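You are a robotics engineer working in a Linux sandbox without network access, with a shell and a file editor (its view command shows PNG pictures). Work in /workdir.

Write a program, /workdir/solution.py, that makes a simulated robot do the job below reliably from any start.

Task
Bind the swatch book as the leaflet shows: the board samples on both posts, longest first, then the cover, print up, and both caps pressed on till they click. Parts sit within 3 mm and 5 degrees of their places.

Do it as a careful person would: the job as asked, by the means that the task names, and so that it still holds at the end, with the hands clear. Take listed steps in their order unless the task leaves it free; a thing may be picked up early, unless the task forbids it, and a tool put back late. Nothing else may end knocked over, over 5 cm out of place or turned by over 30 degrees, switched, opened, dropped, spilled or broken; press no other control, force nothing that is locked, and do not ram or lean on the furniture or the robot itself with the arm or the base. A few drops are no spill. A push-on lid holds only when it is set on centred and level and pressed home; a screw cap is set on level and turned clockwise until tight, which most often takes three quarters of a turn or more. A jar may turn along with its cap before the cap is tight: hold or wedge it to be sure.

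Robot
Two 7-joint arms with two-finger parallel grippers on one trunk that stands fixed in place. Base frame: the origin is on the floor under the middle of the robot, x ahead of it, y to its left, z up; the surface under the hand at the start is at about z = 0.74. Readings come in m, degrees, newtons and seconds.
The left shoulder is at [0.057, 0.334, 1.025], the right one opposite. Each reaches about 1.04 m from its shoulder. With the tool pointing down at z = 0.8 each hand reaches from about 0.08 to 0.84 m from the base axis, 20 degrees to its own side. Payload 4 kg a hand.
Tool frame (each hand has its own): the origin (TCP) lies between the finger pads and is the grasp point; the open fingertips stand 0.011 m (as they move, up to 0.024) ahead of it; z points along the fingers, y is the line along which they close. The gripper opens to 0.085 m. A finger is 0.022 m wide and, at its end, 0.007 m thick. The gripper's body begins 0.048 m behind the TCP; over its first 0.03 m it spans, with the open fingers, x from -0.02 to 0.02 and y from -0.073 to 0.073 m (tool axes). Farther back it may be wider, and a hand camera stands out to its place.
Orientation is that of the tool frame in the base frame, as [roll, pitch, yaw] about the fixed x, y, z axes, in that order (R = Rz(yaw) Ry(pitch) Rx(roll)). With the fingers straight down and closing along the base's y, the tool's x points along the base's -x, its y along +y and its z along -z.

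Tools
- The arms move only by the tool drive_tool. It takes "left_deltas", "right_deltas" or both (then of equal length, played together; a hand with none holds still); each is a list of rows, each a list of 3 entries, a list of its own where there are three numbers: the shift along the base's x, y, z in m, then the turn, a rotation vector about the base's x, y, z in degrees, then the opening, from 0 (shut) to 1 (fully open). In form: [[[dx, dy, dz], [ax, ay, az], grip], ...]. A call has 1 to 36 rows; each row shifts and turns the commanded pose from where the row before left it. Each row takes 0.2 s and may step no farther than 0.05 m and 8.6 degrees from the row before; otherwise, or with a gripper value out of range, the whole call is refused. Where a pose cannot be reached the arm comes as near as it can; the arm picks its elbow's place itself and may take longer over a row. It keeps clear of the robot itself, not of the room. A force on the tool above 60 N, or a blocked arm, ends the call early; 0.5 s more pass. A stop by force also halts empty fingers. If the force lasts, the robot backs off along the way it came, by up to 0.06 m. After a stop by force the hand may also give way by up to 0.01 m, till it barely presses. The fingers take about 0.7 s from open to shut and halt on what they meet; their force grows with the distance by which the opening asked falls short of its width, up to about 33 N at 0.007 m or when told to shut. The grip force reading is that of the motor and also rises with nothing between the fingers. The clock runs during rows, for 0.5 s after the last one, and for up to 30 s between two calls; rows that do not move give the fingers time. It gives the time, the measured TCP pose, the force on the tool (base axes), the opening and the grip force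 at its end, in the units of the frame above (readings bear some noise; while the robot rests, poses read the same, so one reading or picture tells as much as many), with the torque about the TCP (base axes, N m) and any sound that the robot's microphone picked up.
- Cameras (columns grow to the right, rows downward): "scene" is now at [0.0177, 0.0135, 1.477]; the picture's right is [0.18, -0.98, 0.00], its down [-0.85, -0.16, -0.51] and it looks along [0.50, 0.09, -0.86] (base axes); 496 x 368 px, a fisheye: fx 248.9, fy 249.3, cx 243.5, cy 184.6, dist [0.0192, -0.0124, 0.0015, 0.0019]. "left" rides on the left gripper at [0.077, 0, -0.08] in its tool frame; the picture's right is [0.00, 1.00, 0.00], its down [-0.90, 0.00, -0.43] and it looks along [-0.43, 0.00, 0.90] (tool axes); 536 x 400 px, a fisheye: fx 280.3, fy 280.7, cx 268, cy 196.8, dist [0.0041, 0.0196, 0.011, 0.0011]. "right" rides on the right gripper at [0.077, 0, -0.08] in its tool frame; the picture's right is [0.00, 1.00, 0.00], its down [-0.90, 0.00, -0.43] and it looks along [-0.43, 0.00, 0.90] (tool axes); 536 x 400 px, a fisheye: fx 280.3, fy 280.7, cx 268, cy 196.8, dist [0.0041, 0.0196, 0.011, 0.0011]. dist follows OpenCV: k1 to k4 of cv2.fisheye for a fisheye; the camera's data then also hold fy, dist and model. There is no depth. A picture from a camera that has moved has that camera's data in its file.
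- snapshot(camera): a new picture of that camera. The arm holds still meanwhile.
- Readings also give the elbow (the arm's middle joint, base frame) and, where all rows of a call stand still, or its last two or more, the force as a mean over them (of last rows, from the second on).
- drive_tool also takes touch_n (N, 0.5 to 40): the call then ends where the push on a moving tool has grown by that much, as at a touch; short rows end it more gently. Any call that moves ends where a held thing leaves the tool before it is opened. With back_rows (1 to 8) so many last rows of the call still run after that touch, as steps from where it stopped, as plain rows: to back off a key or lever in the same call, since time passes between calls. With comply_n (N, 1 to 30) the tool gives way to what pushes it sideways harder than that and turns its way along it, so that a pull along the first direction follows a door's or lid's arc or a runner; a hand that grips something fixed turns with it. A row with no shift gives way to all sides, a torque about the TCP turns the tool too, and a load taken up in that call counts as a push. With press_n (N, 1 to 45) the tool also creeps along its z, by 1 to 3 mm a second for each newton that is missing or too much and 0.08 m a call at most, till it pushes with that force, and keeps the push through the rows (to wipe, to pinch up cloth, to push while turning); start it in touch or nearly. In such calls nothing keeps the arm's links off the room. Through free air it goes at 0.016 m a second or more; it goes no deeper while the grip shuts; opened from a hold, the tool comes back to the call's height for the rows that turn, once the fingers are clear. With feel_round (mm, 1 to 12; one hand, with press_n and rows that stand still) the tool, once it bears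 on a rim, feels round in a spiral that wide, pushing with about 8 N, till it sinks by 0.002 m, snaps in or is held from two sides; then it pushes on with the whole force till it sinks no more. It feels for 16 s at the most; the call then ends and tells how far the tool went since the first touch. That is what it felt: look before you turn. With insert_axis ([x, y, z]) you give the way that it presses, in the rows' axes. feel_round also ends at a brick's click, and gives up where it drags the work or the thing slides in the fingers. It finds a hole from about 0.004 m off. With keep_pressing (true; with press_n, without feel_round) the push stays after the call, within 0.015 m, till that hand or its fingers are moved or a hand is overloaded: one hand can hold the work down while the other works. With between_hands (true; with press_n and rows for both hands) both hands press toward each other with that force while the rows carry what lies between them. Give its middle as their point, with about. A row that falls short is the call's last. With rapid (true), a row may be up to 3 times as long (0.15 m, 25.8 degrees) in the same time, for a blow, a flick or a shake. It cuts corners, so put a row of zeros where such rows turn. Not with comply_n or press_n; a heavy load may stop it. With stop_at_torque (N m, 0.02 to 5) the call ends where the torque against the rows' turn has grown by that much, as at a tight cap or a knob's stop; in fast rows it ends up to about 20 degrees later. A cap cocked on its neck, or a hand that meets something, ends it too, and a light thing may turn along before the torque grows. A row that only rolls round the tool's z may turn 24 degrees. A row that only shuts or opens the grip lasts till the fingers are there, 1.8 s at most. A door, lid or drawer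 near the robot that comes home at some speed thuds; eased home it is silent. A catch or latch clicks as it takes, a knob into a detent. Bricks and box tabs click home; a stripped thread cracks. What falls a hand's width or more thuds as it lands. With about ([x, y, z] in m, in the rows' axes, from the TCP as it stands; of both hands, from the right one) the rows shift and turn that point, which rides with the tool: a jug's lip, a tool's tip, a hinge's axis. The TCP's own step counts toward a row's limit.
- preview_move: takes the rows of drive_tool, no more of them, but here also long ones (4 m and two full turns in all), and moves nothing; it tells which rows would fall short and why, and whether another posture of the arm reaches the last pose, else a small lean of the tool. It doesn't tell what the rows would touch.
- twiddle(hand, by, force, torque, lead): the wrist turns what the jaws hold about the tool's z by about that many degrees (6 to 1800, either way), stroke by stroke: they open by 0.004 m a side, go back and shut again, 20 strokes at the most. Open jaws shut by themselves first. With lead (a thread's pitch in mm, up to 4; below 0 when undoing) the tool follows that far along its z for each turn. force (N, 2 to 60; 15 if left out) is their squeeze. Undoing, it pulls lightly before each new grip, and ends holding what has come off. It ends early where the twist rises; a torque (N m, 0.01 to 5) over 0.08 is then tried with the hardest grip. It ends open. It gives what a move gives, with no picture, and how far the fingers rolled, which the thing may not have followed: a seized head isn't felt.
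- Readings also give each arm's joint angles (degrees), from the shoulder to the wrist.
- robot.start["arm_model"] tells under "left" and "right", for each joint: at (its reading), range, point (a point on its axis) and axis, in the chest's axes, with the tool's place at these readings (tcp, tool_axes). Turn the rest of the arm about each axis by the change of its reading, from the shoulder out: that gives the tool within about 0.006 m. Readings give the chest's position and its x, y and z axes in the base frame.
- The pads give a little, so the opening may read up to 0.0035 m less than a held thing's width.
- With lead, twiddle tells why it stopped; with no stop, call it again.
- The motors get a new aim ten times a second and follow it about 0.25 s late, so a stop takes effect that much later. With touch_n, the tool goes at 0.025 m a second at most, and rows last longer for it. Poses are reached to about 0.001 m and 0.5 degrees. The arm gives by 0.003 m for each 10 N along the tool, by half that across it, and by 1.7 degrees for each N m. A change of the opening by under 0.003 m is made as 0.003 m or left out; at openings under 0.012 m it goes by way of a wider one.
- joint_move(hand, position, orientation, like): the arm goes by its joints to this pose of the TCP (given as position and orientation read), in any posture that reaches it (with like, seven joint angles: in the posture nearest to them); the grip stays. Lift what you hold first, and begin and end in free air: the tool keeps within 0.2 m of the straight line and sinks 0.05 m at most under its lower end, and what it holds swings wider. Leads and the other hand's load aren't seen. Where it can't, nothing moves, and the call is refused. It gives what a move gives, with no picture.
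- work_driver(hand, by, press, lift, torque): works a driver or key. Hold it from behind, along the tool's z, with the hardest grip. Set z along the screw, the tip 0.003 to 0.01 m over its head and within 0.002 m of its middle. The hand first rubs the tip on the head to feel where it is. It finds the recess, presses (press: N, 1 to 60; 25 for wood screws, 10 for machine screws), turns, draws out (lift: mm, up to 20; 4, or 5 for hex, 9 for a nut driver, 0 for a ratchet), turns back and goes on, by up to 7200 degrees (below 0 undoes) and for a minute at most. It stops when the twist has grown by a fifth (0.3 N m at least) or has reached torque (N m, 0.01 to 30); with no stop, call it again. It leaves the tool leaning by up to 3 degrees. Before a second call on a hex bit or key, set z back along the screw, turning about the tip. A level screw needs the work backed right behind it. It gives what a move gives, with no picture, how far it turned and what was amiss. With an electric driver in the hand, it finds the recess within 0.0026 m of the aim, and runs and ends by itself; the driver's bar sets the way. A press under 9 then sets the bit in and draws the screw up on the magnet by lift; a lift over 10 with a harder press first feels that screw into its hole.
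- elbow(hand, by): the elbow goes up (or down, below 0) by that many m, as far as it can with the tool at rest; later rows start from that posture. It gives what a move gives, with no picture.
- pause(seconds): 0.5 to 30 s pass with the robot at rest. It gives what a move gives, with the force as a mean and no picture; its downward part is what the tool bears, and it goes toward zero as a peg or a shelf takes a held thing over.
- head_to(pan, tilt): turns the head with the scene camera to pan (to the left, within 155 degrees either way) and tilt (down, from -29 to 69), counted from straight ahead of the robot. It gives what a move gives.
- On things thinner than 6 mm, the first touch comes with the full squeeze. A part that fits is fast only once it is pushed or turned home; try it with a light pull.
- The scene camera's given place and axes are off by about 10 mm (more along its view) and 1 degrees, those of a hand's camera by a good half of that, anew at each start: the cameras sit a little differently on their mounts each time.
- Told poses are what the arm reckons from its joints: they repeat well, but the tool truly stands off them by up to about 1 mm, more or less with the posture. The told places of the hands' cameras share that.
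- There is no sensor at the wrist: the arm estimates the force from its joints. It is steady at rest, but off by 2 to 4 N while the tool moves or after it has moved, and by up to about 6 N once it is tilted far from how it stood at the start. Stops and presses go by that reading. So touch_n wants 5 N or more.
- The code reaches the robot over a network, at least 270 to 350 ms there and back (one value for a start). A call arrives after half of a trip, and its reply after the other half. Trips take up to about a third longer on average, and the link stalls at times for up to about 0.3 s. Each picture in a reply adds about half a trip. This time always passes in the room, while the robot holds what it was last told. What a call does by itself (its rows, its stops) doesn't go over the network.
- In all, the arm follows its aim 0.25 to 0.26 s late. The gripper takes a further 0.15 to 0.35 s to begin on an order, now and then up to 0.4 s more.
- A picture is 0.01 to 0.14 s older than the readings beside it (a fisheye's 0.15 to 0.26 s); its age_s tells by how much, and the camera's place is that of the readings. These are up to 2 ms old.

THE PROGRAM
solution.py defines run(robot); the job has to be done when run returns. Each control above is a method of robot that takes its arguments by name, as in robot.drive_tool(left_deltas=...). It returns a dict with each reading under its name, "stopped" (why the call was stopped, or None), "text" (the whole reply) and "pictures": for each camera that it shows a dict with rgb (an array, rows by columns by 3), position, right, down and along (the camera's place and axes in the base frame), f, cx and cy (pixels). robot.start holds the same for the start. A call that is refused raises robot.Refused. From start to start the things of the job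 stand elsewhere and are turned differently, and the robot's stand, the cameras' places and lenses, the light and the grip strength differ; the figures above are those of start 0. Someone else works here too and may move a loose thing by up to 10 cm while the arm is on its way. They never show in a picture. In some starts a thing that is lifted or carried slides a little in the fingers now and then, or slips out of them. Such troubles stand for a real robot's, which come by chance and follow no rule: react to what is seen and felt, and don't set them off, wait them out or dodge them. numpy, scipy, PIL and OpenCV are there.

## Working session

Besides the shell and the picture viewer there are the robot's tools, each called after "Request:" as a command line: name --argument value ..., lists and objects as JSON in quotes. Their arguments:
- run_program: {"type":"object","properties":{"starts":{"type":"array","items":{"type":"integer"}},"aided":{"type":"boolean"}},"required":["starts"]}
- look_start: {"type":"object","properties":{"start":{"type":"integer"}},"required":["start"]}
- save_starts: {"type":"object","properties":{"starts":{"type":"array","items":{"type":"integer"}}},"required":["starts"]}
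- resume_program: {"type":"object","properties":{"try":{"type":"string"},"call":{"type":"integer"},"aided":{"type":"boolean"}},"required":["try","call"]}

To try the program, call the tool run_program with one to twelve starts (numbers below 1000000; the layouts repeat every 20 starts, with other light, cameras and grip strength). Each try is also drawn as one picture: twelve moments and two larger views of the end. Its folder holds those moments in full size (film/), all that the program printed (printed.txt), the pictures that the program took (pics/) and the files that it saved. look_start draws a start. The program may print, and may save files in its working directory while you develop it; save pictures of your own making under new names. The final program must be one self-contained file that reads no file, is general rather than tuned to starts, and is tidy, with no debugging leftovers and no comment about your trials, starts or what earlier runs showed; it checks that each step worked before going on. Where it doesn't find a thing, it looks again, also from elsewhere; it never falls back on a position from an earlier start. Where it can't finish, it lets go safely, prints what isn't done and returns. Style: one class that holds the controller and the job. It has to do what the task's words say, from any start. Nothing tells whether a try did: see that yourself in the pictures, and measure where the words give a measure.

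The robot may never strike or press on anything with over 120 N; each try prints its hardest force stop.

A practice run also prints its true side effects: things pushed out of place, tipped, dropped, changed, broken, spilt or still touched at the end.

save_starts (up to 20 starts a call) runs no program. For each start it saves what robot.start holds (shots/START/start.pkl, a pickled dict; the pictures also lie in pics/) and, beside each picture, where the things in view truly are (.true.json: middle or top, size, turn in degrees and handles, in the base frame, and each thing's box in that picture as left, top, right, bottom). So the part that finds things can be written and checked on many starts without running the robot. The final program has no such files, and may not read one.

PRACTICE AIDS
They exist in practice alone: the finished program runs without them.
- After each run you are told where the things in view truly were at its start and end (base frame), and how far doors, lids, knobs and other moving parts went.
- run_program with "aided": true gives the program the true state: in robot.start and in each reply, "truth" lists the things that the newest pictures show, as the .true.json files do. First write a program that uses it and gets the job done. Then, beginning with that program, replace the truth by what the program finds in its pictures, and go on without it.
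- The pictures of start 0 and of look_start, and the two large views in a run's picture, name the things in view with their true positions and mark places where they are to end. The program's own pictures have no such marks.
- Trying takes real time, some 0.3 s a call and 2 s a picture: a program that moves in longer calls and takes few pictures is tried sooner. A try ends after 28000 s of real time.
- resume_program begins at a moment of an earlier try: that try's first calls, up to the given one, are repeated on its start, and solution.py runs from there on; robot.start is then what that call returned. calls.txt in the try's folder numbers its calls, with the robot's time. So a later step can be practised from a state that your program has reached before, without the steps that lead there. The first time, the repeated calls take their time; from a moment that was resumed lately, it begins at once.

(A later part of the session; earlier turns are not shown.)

View /workdir/dev/v/m0.png

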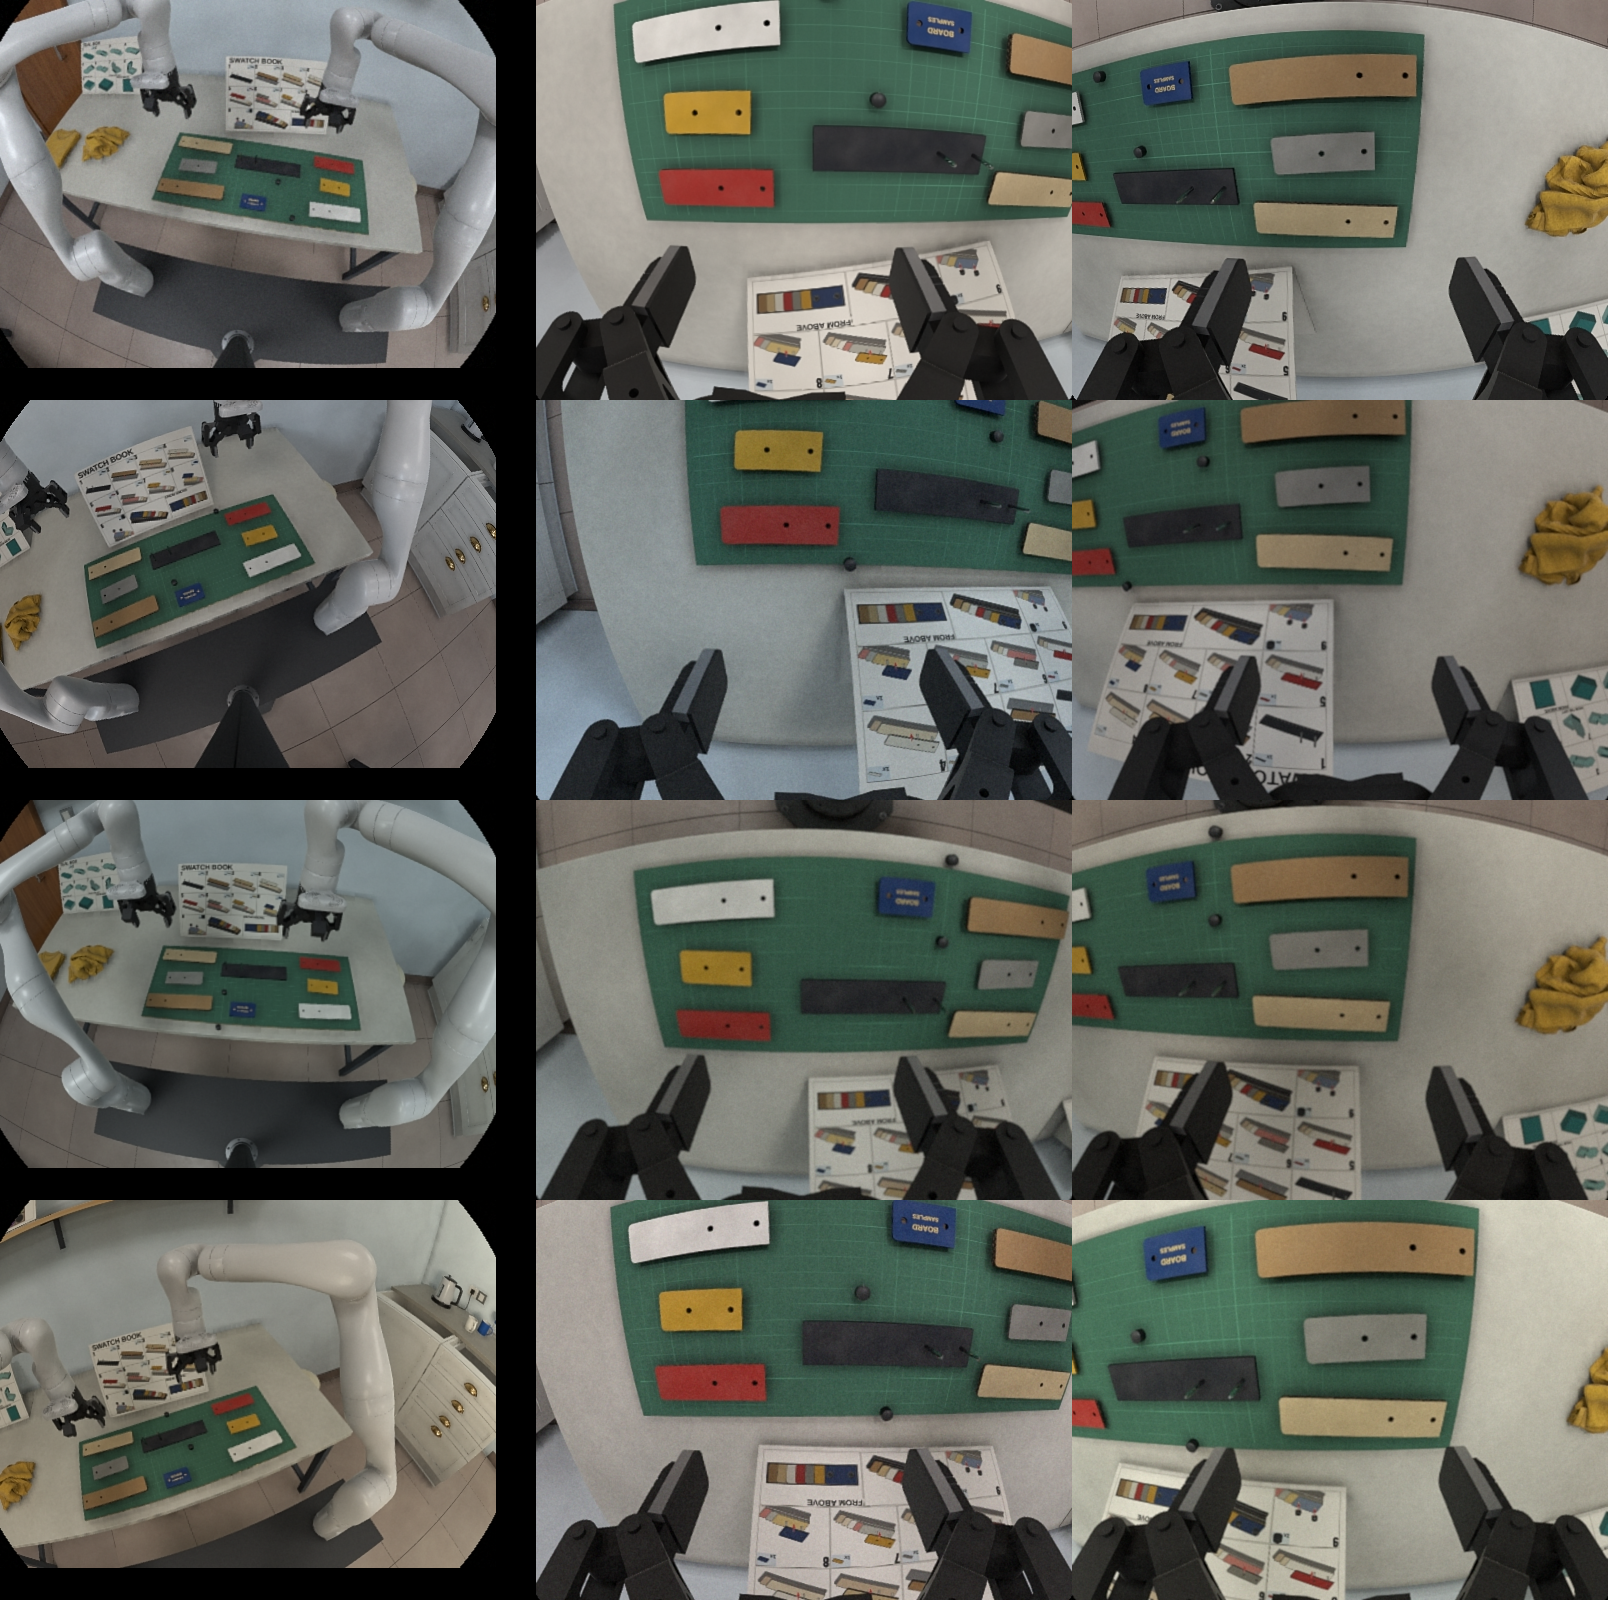

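```bash
cd /workdir; cat > dev/lst.py <<'E'
import json,pickle
for i in range(20):
    s=pickle.load(open(f'shots/{i}/start.pkl','rb'))
    th={}
    for c in ['scene','right','left']:
        for t in json.load(open(f'shots/{i}/pics/000_{c}.true.json'))['things']:
            th[(t['name'],tuple(t.get('centre',t.get('top',[]))))]=t
    print(i,s['left_position'],s['right_position'], s['text'].split('head pan')[1])
    out=[]
    for t in th.values():
        if 'size' not in t: out.append(str(t)); continue
        n=t['name']
        if i>0 and ('sample' in n):
            out.append(f"{n[:4]}{t['centre'][:2]}{t['yaw']:.0f}")
        else: out.append(f"{n.split()[-1]}{t['centre']}{t['yaw']:.0f}/{t['tilt']}")
    print('   ',' '.join(out))
E
python3 dev/lst.py
```

```text
0 [0.4672, 0.2783, 1.0396] [0.5263, -0.1346, 1.0091] , tilt: [10.4, 59.4]
    sample[0.397, 0.25, 0.761]-88/0 sample[0.597, 0.25, 0.759]-92/0 sample[0.397, -0.25, 0.758]-89/0 sample[0.597, -0.25, 0.758]-91/0 sample[0.497, 0.25, 0.758]-87/0 sample[0.497, -0.25, 0.758]-93/0 cover[0.387, 0.03, 0.758]-90/0 cap[0.484, -0.043, 0.755]-152/0 cap[0.355, -0.103, 0.755]-170/0 back[0.547, 0.0, 0.777]-90/0 board[0.497, 0.0, 0.748]-90/0 leaflet[0.827, -0.001, 0.873]-81/0
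1 [0.4663, 0.2804, 1.0828] [0.5035, -0.2054, 1.0529] , tilt: [-23.0, 68.8]
    hone[0.297, 0.25]-88 doub[0.497, 0.25]-92 foam[0.297, -0.25]-89 red [0.497, -0.25]-91 grey[0.397, 0.25]-87 gold[0.397, -0.25]-93 cover[0.287, 0.03, 0.758]-90/0 cap[0.346, 0.064, 0.755]-128/0 cap[0.554, -0.151, 0.755]152/0 back[0.447, 0.0, 0.777]-90/0 board[0.397, 0.0, 0.748]-90/0 leaflet[0.687, 0.057, 0.873]-88/0
2 [0.4684, 0.2761, 1.0602] [0.4447, -0.1175, 1.0643] , tilt: [3.9, 57.7]
    hone[0.397, 0.25]-88 doub[0.597, 0.25]-92 foam[0.397, -0.25]-89 red [0.597, -0.25]-91 grey[0.497, 0.25]-87 gold[0.497, -0.25]-93 cover[0.387, 0.03, 0.758]-90/0 cap[0.451, 0.098, 0.755]-57/0 cap[0.323, 0.104, 0.747]-109/0 board[0.497, 0.0, 0.748]-90/0 back[0.547, 0.0, 0.777]-90/0 leaflet[0.812, 0.107, 0.873]-89/0
3 [0.497, 0.2198, 0.9866] [0.5297, -0.1172, 1.0233] , tilt: [-22.8, 46.5]
    hone[0.397, 0.25]-88 doub[0.597, 0.25]-92 foam[0.397, -0.25]-89 red [0.597, -0.25]-91 grey[0.497, 0.25]-87 gold[0.497, -0.25]-93 cover[0.387, 0.03, 0.758]-90/0 cap[0.481, -0.046, 0.755]36/0 cap[0.65, 0.001, 0.755]21/0 back[0.547, 0.0, 0.777]-90/0 board[0.497, 0.0, 0.748]-90/0 leaflet[0.815, 0.016, 0.873]-93/0
4 [0.5119, 0.3632, 1.0186] [0.4555, -0.0626, 1.0058] , tilt: [3.3, 59.4]
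    hone[0.397, 0.25]-88 doub[0.597, 0.25]-92 foam[0.397, -0.25]-89 red [0.597, -0.25]-91 grey[0.497, 0.25]-87 gold[0.497, -0.25]-93 cover[0.387, 0.03, 0.758]-90/0 cap[0.442, 0.009, 0.755]44/0 cap[0.34, 0.212, 0.755]-140/0 board[0.497, 0.0, 0.748]-90/0 back[0.547, 0.0, 0.777]-90/0 {'name': 'yellow t-shirt', 'centre': [0.551, 0.709, 0.77], 'corners': [[0.466, 0.686, 0.781], [0.624, 0.606, 0.742], [0.645, 0.759, 0.741], [0.469, 0.794, 0.745]], 'top_z': 0.844, 'own_corners': [[0.521, 0.697, 0.751], [0.546, 0.692, 0.741], [0.611, 0.624, 0.741], [0.527, 0.81, 0.742]], 'lies_open': 0.22, 'neck': [0.597, 0.727, 0.742], 'box': [412, 91, 539, 224]} leaflet[0.818, 0.118, 0.873]-92/0
5 [0.5209, 0.1549, 1.0035] [0.4135, -0.2008, 1.0758] , tilt: [-1.1, 58.8]
    hone[0.397, 0.15]-88 doub[0.597, 0.15]-92 foam[0.397, -0.35]-89 red [0.597, -0.35]-91 grey[0.497, 0.15]-87 gold[0.497, -0.35]-93 cover[0.387, -0.07, 0.758]-90/0 cap[0.467, -0.033, 0.755]32/0 cap[0.324, -0.047, 0.747]164/0 board[0.497, -0.1, 0.748]-90/0 back[0.547, -0.1, 0.777]-90/0 leaflet[0.821, -0.122, 0.873]-101/0
6 [0.5345, 0.5079, 0.99] [0.3764, 0.0035, 1.0814] , tilt: [-1.7, 59.6]
    hone[0.347, 0.35]-88 doub[0.547, 0.35]-92 foam[0.347, -0.15]-89 red [0.547, -0.15]-91 grey[0.447, 0.35]-87 gold[0.447, -0.15]-93 cover[0.337, 0.13, 0.758]-90/0 cap[0.409, 0.146, 0.755]8/0 cap[0.256, 0.201, 0.747]-46/180 board[0.447, 0.1, 0.748]-90/0 back[0.497, 0.1, 0.777]-90/0 {'name': 'yellow t-shirt', 'centre': [0.502, 0.809, 0.77], 'corners': [[0.417, 0.786, 0.781], [0.574, 0.705, 0.742], [0.595, 0.859, 0.741], [0.42, 0.894, 0.745]], 'top_z': 0.844, 'own_corners': [[0.471, 0.796, 0.751], [0.496, 0.792, 0.741], [0.561, 0.724, 0.741], [0.478, 0.909, 0.742]], 'lies_open': 0.22, 'neck': [0.547, 0.826, 0.742], 'box': [397, 27, 561, 194]}
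7 [0.5145, 0.1755, 1.0024] [0.427, -0.1708, 1.0627] , tilt: [-12.4, 60.3]
    hone[0.297, 0.2]-88 doub[0.497, 0.2]-92 foam[0.297, -0.3]-89 red [0.497, -0.3]-91 grey[0.397, 0.2]-87 gold[0.397, -0.3]-93 cover[0.287, -0.02, 0.758]-90/0 cap[0.391, -0.041, 0.755]-127/0 cap[0.372, -0.142, 0.755]67/0 leaflet[0.713, -0.022, 0.873]-92/0 back[0.447, -0.05, 0.777]-90/0 board[0.397, -0.05, 0.748]-90/0
8 [0.4688, 0.275, 1.0921] [0.4285, -0.1665, 1.063] , tilt: [-31.6, 56.5]
    hone[0.347, 0.2]-88 doub[0.547, 0.2]-92 foam[0.347, -0.3]-89 red [0.547, -0.3]-91 grey[0.447, 0.2]-87 gold[0.447, -0.3]-93 cover[0.337, -0.02, 0.758]-90/0 cap[0.391, -0.065, 0.755]69/0 cap[0.289, 0.104, 0.755]-92/0 back[0.497, -0.05, 0.777]-90/0 board[0.447, -0.05, 0.748]-90/0 leaflet[0.768, -0.022, 0.873]-98/0
9 [0.4806, 0.2521, 1.0724] [0.4334, -0.1536, 1.0938] , tilt: [25.5, 68.8]
    hone[0.397, 0.25]-88 doub[0.597, 0.25]-92 foam[0.397, -0.25]-89 red [0.597, -0.25]-91 grey[0.497, 0.25]-87 gold[0.497, -0.25]-93 cover[0.387, 0.03, 0.758]-90/0 cap[0.606, 0.063, 0.755]145/0 cap[0.634, -0.044, 0.755]-132/0 board[0.497, 0.0, 0.748]-90/0 back[0.547, 0.0, 0.777]-90/0 leaflet[0.817, 0.103, 0.873]-94/0
10 [0.4882, 0.2388, 1.0429] [0.5287, -0.1239, 1.0047] , tilt: [29.1, 64.1]
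    hone[0.397, 0.25]-88 doub[0.597, 0.25]-92 foam[0.397, -0.25]-89 red [0.597, -0.25]-91 grey[0.497, 0.25]-87 gold[0.497, -0.25]-93 cover[0.387, 0.03, 0.758]-90/0 cap[0.454, 0.005, 0.755]-2/0 cap[0.327, 0.012, 0.751]55/32 back[0.547, 0.0, 0.777]-90/0 board[0.497, 0.0, 0.748]-90/0 leaflet[0.791, -0.091, 0.873]-86/0
11 [0.4786, 0.3463, 1.0216] [0.4528, -0.0797, 1.0269] , tilt: [12.0, 62.1]
    hone[0.297, 0.35]-88 doub[0.497, 0.35]-92 foam[0.297, -0.15]-89 red [0.497, -0.15]-91 grey[0.397, 0.35]-87 gold[0.397, -0.15]-93 cover[0.287, 0.13, 0.758]-90/0 cap[0.334, 0.021, 0.755]89/0 cap[0.571, -0.096, 0.749]89/90 back[0.447, 0.1, 0.777]-90/0 board[0.397, 0.1, 0.748]-90/0 leaflet[0.734, 0.051, 0.873]-101/0
12 [0.446, 0.3109, 1.0858] [0.5349, -0.1001, 0.9941] , tilt: [-11.9, 57.1]
    hone[0.347, 0.35]-88 doub[0.547, 0.35]-92 foam[0.347, -0.15]-89 red [0.547, -0.15]-91 grey[0.447, 0.35]-87 gold[0.447, -0.15]-93 cover[0.337, 0.13, 0.758]-90/0 cap[0.415, 0.153, 0.755]-86/0 cap[0.278, -0.075, 0.747]40/0 back[0.497, 0.1, 0.777]-90/0 board[0.447, 0.1, 0.748]-90/0 leaflet[0.751, 0.148, 0.873]-97/0
13 [0.5118, 0.1822, 1.0033] [0.4788, -0.2574, 1.0339] , tilt: [-22.0, 54.8]
    hone[0.347, 0.2]-88 doub[0.547, 0.2]-92 foam[0.347, -0.3]-89 red [0.547, -0.3]-91 grey[0.447, 0.2]-87 gold[0.447, -0.3]-93 cover[0.337, -0.02, 0.758]-90/0 cap[0.446, 0.01, 0.755]-175/0 cap[0.444, -0.147, 0.755]105/0 back[0.497, -0.05, 0.777]-90/0 board[0.447, -0.05, 0.748]-90/0 leaflet[0.765, -0.169, 0.873]-85/0
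14 [0.5373, 0.0823, 0.9992] [0.4564, -0.3512, 1.0261] , tilt: [6.0, 61.5]
    hone[0.297, 0.15]-88 doub[0.497, 0.15]-92 foam[0.297, -0.35]-89 red [0.497, -0.35]-91 grey[0.397, 0.15]-87 gold[0.397, -0.35]-93 cover[0.287, -0.07, 0.758]-90/0 cap[0.344, -0.08, 0.755]17/0 cap[0.4, -0.269, 0.755]-97/0 leaflet[0.694, 0.01, 0.873]-87/0 back[0.447, -0.1, 0.777]-90/0 board[0.397, -0.1, 0.748]-90/0
15 [0.5047, 0.2014, 1.0039] [0.4974, -0.2189, 1.0046] , tilt: [-7.2, 60.5]
    hone[0.397, 0.25]-88 doub[0.597, 0.25]-92 foam[0.397, -0.25]-89 red [0.597, -0.25]-91 grey[0.497, 0.25]-87 gold[0.497, -0.25]-93 cover[0.387, 0.03, 0.758]-90/0 cap[0.469, -0.015, 0.755]70/0 cap[0.391, -0.129, 0.755]-146/0 back[0.547, 0.0, 0.777]-90/0 board[0.497, 0.0, 0.748]-90/0 leaflet[0.823, -0.086, 0.873]-100/0
16 [0.4581, 0.4034, 1.019] [0.3757, -0.0159, 0.9956] , tilt: [15.6, 56.7]
    hone[0.297, 0.3]-88 doub[0.497, 0.3]-92 foam[0.297, -0.2]-89 red [0.497, -0.2]-91 grey[0.397, 0.3]-87 gold[0.397, -0.2]-93 cover[0.287, 0.08, 0.758]-90/0 cap[0.386, 0.096, 0.755]-35/0 cap[0.228, 0.079, 0.751]179/33 board[0.397, 0.05, 0.748]-90/0 back[0.447, 0.05, 0.777]-90/0 leaflet[0.736, 0.047, 0.873]-83/0 {'name': 'yellow t-shirt', 'centre': [0.451, 0.759, 0.77], 'corners': [[0.366, 0.736, 0.781], [0.524, 0.656, 0.742], [0.545, 0.809, 0.741], [0.369, 0.844, 0.745]], 'top_z': 0.844, 'own_corners': [[0.421, 0.747, 0.751], [0.446, 0.742, 0.741], [0.511, 0.674, 0.741], [0.427, 0.86, 0.742]], 'lies_open': 0.22, 'neck': [0.497, 0.777, 0.742], 'box': [420, 49, 563, 196]}
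17 [0.5017, 0.2083, 1.0347] [0.4767, -0.2609, 1.0228] , tilt: [13.3, 40.8]
    hone[0.397, 0.25]-88 doub[0.597, 0.25]-92 foam[0.397, -0.25]-89 red [0.597, -0.25]-91 grey[0.497, 0.25]-87 gold[0.497, -0.25]-93 cover[0.387, 0.03, 0.758]-90/0 cap[0.444, 0.056, 0.755]6/0 cap[0.325, -0.293, 0.747]19/0 back[0.547, 0.0, 0.777]-90/0 board[0.497, 0.0, 0.748]-90/0 leaflet[0.8, 0.007, 0.873]-85/0
18 [0.4162, 0.1958, 1.0784] [0.5266, -0.1345, 0.9891] , tilt: [-23.6, 56.8]
    hone[0.347, 0.25]-88 doub[0.547, 0.25]-92 foam[0.347, -0.25]-89 red [0.547, -0.25]-91 grey[0.447, 0.25]-87 gold[0.447, -0.25]-93 cover[0.337, 0.03, 0.758]-90/0 cap[0.39, 0.023, 0.755]135/0 cap[0.587, -0.091, 0.755]-162/0 back[0.497, 0.0, 0.777]-90/0 board[0.447, 0.0, 0.748]-90/0 leaflet[0.778, -0.075, 0.873]-88/0
19 [0.5297, 0.1213, 1.0048] [0.4754, -0.2639, 1.0399] , tilt: [-13.0, 41.9]
    hone[0.297, 0.15]-88 doub[0.497, 0.15]-92 foam[0.297, -0.35]-89 red [0.497, -0.35]-91 grey[0.397, 0.15]-87 gold[0.397, -0.35]-93 cover[0.287, -0.07, 0.758]-90/0 cap[0.31, -0.001, 0.755]-14/0 cap[0.225, -0.173, 0.747]161/0 leaflet[0.724, 0.002, 0.873]-79/0 back[0.447, -0.1, 0.777]-90/0 board[0.397, -0.1, 0.748]-90/0
```

View /workdir/dev/v/m4.png

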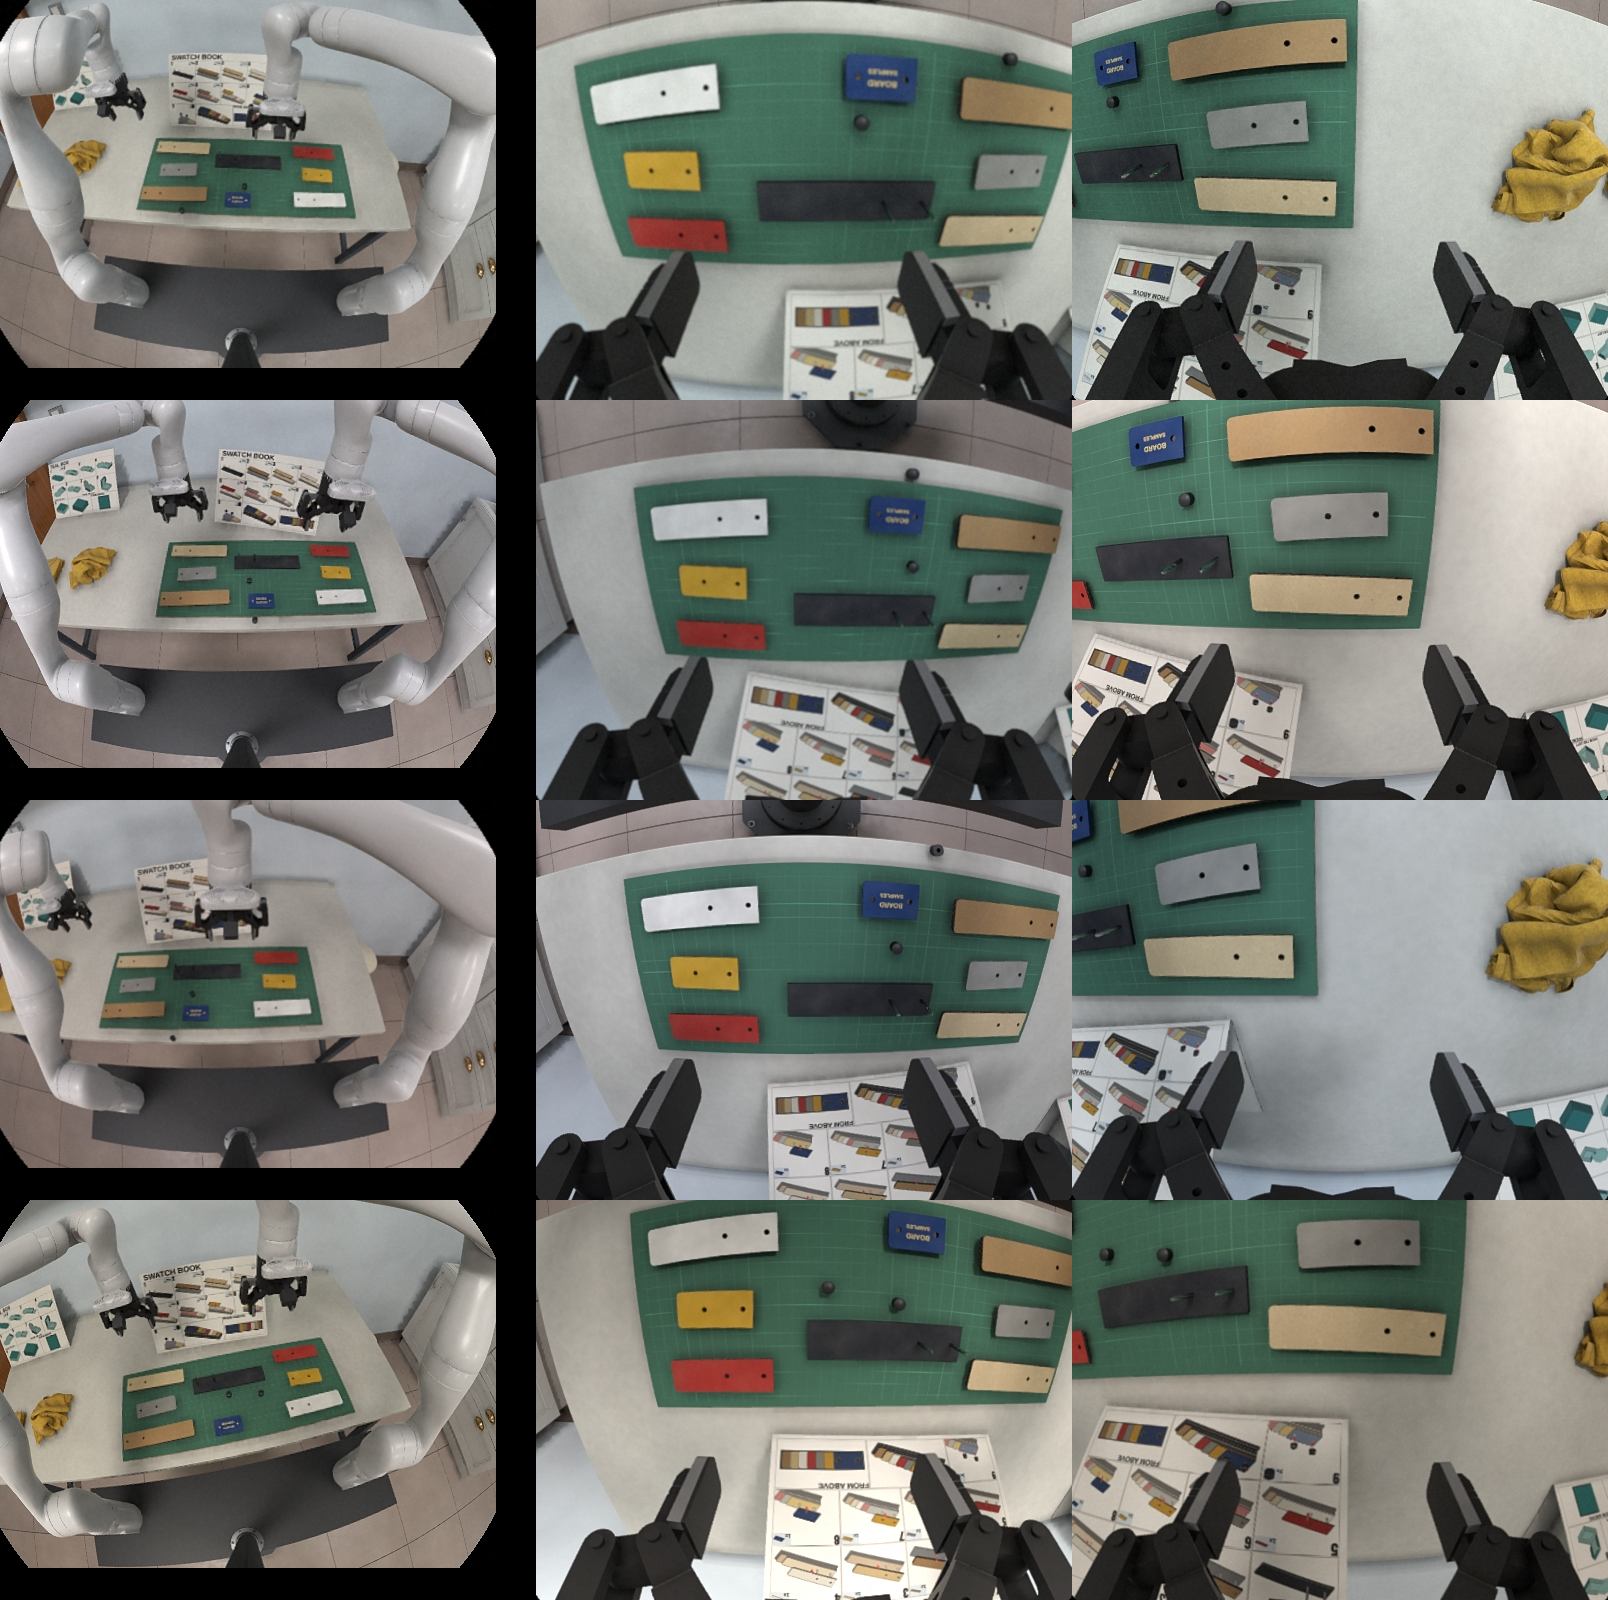

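View /workdir/dev/v/m8.png

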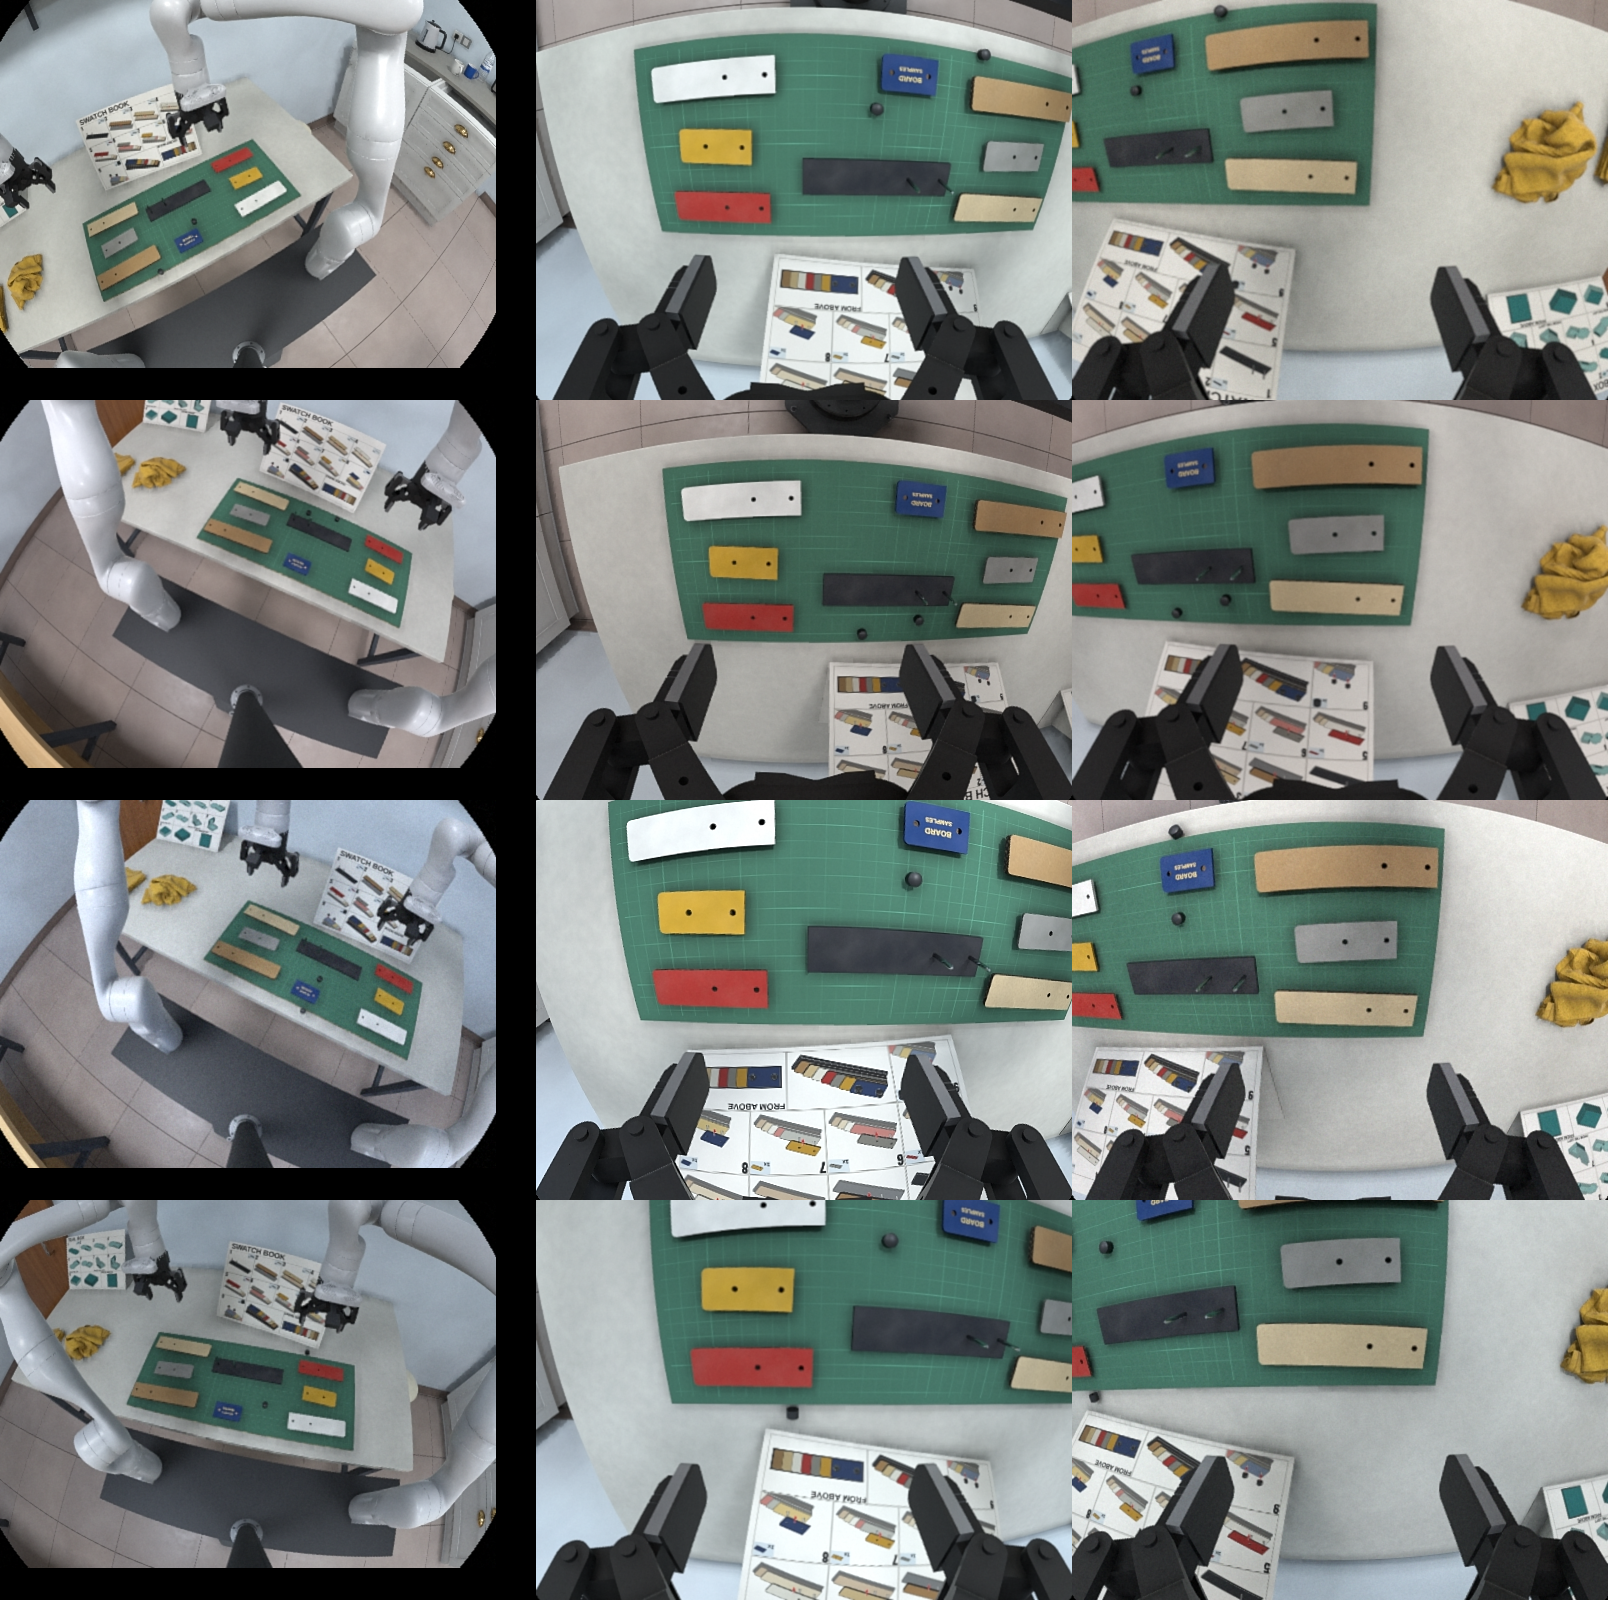

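```bash
cd /workdir; cat > dev/base.py <<'E'
import numpy as np, pickle, time
from scipy.spatial.transform import Rotation as Rot
def Rdown(yaw=0,pitch=0):
    # yaw 0: start orientation; pitch>0 swings the fingers toward tool -x (camera looks further out)
    return Rot.from_euler('z',yaw,degrees=True).as_matrix()@np.diag([-1.,1,-1])@Rot.from_euler('y',-pitch,degrees=True).as_matrix()
class B:
    def __init__(s,robot):
        s.r=robot; s.last=robot.start; s.grip={'left':1.,'right':1.}; s.log=[]
    def pose(s,h):
        return np.array(s.last[h+'_position']),Rot.from_euler('xyz',s.last[h+'_orientation'],degrees=True).as_matrix()
    def rows(s,h,p,R,step=0.04,astep=8,grip=None):
        p0,R0=s.pose(h)
        if p is None: p=p0
        if R is None: R=R0
        d=np.array(p)-p0; rv=np.degrees(Rot.from_matrix(R@R0.T).as_rotvec())
        n=max(1,int(np.ceil(max(np.linalg.norm(d)/step,np.linalg.norm(rv)/astep))))
        if grip is not None: s.grip[h]=grip
        return [[(d/n).tolist(),(rv/n).tolist(),s.grip[h]] for _ in range(n)]
    def drive(s,h,rows,tag='',**kw):
        for i in range(0,len(rows),36):
            s.last=s.r.drive_tool(**{h+'_deltas':rows[i:i+36]},**kw)
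        s.keep(tag); s.say(h,tag)
        return s.last
    def say(s,h,tag):
        l=s.last
        print(len(s.log)-1,tag,l['time'],l[h+'_position'],l[h+'_orientation'],'F',l[h+'_wrist_force'],'gap',l[h+'_finger_gap'],l[h+'_gripper_force'],l['stopped'],list(l.get('pictures',{})))
    def keep(s,tag):
        s.log.append((tag,s.last))
    def go(s,h,p,R=None,tag='',step=0.04,grip=None,hold=0,**kw):
        rows=s.rows(h,p,R,step,grip=grip)
        rows+=[[[0,0,0],[0,0,0],s.grip[h]]]*hold
        return s.drive(h,rows,tag,**kw)
    def snap(s,c,tag=''):
        s.last={**s.last,**s.r.snapshot(camera=c)}; s.keep(tag); return s.last
    def save(s):
        pickle.dump(s.log,open('log.pkl','wb'))
E
cat > dev/e1.py <<'E'
def run(robot):
    b=B(robot)
    print([a for a in dir(robot) if not a.startswith('__')])
    try:
        h='right'
        b.go('left',[0.42,0.45,1.04],None,'park')
        print(b.last['text']); print(b.last.keys())
        b.go(h,[0.60,-0.0,0.97],Rdown(0,40),'leaflet')
        b.snap(h,'leaf'); print(b.last['text']); print(b.last.keys())
        b.go(h,[0.66,0.08,0.93],Rdown(0,45),'leaflet2',hold=2)
        b.go(h,[0.66,-0.08,0.93],Rdown(0,45),'leaflet3',hold=2)
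        b.go(h,[0.55,0.076,0.87],Rdown(0,0),'posts',hold=2)
        b.go(h,[0.53,0.076,0.83],Rdown(0,20),'posts2',hold=2)
        b.go(h,[0.547,0.076,0.84],Rdown(90,0),'posts3',hold=2)
        b.go(h,[0.484,-0.043,0.80],Rdown(90,0),'cap',hold=2)
        b.go(h,[0.387,0.03,0.80],Rdown(90,0),'cover',hold=2)
        b.go(h,[0.497,-0.25,0.82],Rdown(90,0),'gold',hold=2)
        b.go(h,[0.497,-0.25,0.80],Rdown(90,0),'gold',hold=2,grip=0.6)
        b.go(h,[0.497,-0.25,0.82],Rdown(90,0),'gold',hold=2,grip=0.2)
        b.go(h,[0.497,-0.25,0.82],Rdown(90,0),'gold',hold=3,grip=0.)
        print(robot.preview_move(right_deltas=b.rows(h,[0.297,0.35,0.78],Rdown(90,0)))['text'])
    finally:
        b.save()
E
cat dev/base.py dev/e1.py > solution.py
```

```text
(no output)
```

Request:
run_program --starts '[0]' --aided true

```text
start 0: the program ran to its end; ended at 27 s after 15 calls; force stops 0; side effects: none; picture: runs/002_start0/film.png
truly, at the start (base frame, m): honeycomb board sample middle [0.397, 0.25, 0.761], turned -88.0 degrees; double wall board sample middle [0.597, 0.25, 0.759], turned -92.0 degrees; foam board sample middle [0.397, -0.25, 0.758], turned -89.0 degrees; red flute board sample middle [0.597, -0.25, 0.758], turned -91.0 degrees; grey chip board sample middle [0.497, 0.25, 0.758], turned -87.0 degrees; gold foil board sample middle [0.497, -0.25, 0.758], turned -93.0 degrees; swatch book cover middle [0.387, 0.03, 0.758], turned -90.0 degrees; post cap middle [0.484, -0.043, 0.755], turned -152.0 degrees; post cap middle [0.355, -0.103, 0.755], turned -170.0 degrees; swatch book back middle [0.547, 0.0, 0.777], turned -90.0 degrees; swatch work board middle [0.497, 0.0, 0.748], turned -90.0 degrees; swatch book leaflet middle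 [0.827, -0.001, 0.873], turned -81.0 degrees
truly, at the end (base frame, m): honeycomb board sample middle [0.397, 0.25, 0.761], turned -88.0 degrees; double wall board sample middle [0.597, 0.25, 0.759], turned -92.0 degrees; foam board sample middle [0.397, -0.25, 0.758], turned -89.0 degrees; red flute board sample middle [0.597, -0.25, 0.758], turned -91.0 degrees; grey chip board sample middle [0.497, 0.25, 0.758], turned -87.0 degrees; gold foil board sample middle [0.497, -0.25, 0.758], turned -93.0 degrees; swatch book cover middle [0.387, 0.03, 0.758], turned -90.0 degrees; post cap middle [0.484, -0.043, 0.755], turned -152.0 degrees; post cap middle [0.355, -0.103, 0.755], turned -170.0 degrees; swatch work board middle [0.497, 0.0, 0.748], turned -90.0 degrees; swatch book back middle [0.547, 0.0, 0.777], turned -90.0 degrees; swatch book leaflet middle [0.827, -0.001, 0.873], turned -81.0 degrees; yellow t-shirt middle [0.551, 0.709, 0.77], its own corners (two of the hem, then the upper outer ends) [[0.521, 0.697, 0.751], [0.546, 0.692, 0.741], [0.611, 0.624, 0.741], [0.527, 0.81, 0.742]], the middle of its top edge [0.597, 0.727, 0.742], 22% lying open
t position: [0.0001, -0.0001, 1.025]
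chest axes: [[1.0, 0.0001, 0.0], [-0.0001, 1.0, 0.0001], [0.0, -0.0001, 1.0]]
head pan, tilt: [10.4, 59.4]
dict_keys(['stopped', 'text', 'time', 'left_position', 'left_orientation', 'left_wrist_force', 'left_wrist_torque', 'left_finger_gap', 'left_gripper_force', 'left_joint angles', 'left_elbow', 'right_position', 'right_orientation', 'right_wrist_force', 'right_wrist_torque', 'right_finger_gap', 'right_gripper_force', 'right_joint angles', 'right_elbow', "left joints allow a turn about the tool's z of", 'chest position', 'chest axes', 'head pan, tilt', 'truth', 'pictures'])
1 leaflet 3.9 [0.5991, 0.0001, 0.97] [180.0, 39.9, 180.0] F [1.8, 3.0, 1.4] gap 0.0851 0.0 None []
taken
dict_keys(['stopped', 'text', 'time', 'left_position', 'left_orientation', 'left_wrist_force', 'left_wrist_torque', 'left_finger_gap', 'left_gripper_force', 'left_joint angles', 'left_elbow', 'right_position', 'right_orientation', 'right_wrist_force', 'right_wrist_torque', 'right_finger_gap', 'right_gripper_force', 'right_joint angles', 'right_elbow', "right joints allow a turn about the tool's z of", 'chest position', 'chest axes', 'head pan, tilt', 'truth', 'pictures', 'taken'])
3 leaflet2 6.2 [0.6604, 0.0795, 0.9297] [-179.7, 45.1, -179.9] F [0.8, 2.5, 0.6] gap 0.0851 0.0 None []
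4 leaflet3 8.3 [0.6596, -0.0805, 0.9301] [179.8, 45.0, 179.7] F [1.3, 2.9, -1.0] gap 0.0851 0.0 None []
5 posts 11.0 [0.5496, 0.0764, 0.8705] [179.8, 0.0, -179.8] F [0.8, 1.8, 2.5] gap 0.0851 0.2 None []
6 posts2 12.8 [0.5311, 0.0755, 0.8301] [179.9, 20.0, 179.8] F [0.6, 2.3, 1.3] gap 0.0851 0.0 None []
7 posts3 16.4 [0.5438, 0.0758, 0.8377] [-177.8, 3.5, -106.4] F [1.3, 1.2, 1.4] gap 0.0851 0.1 None []
8 cap 17.4 [0.5377, 0.0613, 0.8331] [-177.5, 3.1, -104.8] F [0.8, 0.9, -0.6] gap 0.0851 0.1 None []
9 cover 19.4 [0.3865, 0.0298, 0.7997] [179.8, -0.1, -90.0] F [0.4, 1.9, 1.2] gap 0.0851 0.2 None []
10 gold 21.9 [0.4476, -0.1266, 0.8111] [179.7, -0.2, -90.0] F [0.7, 2.0, 0.7] gap 0.0851 0.1 None []
11 gold 23.5 [0.4478, -0.1272, 0.8113] [179.8, -0.2, -90.0] F [0.4, 2.1, 0.6] gap 0.0512 0.1 None []
12 gold 25.1 [0.4481, -0.1287, 0.8112] [179.8, -0.2, -90.0] F [0.5, 2.0, 0.6] gap 0.0173 0.2 None []
13 gold 26.6 [0.4483, -0.1297, 0.8112] [179.8, -0.2, -90.0] F [0.8, 1.9, 1.0] gap 0.0 24.5 None []
right hand would fall short: row 12, 13 (row 12: joint 7 at its end (1 is at the shoulder); short by 0.016 m and 0.0 degrees; another posture of the arm reaches the last pose)
```

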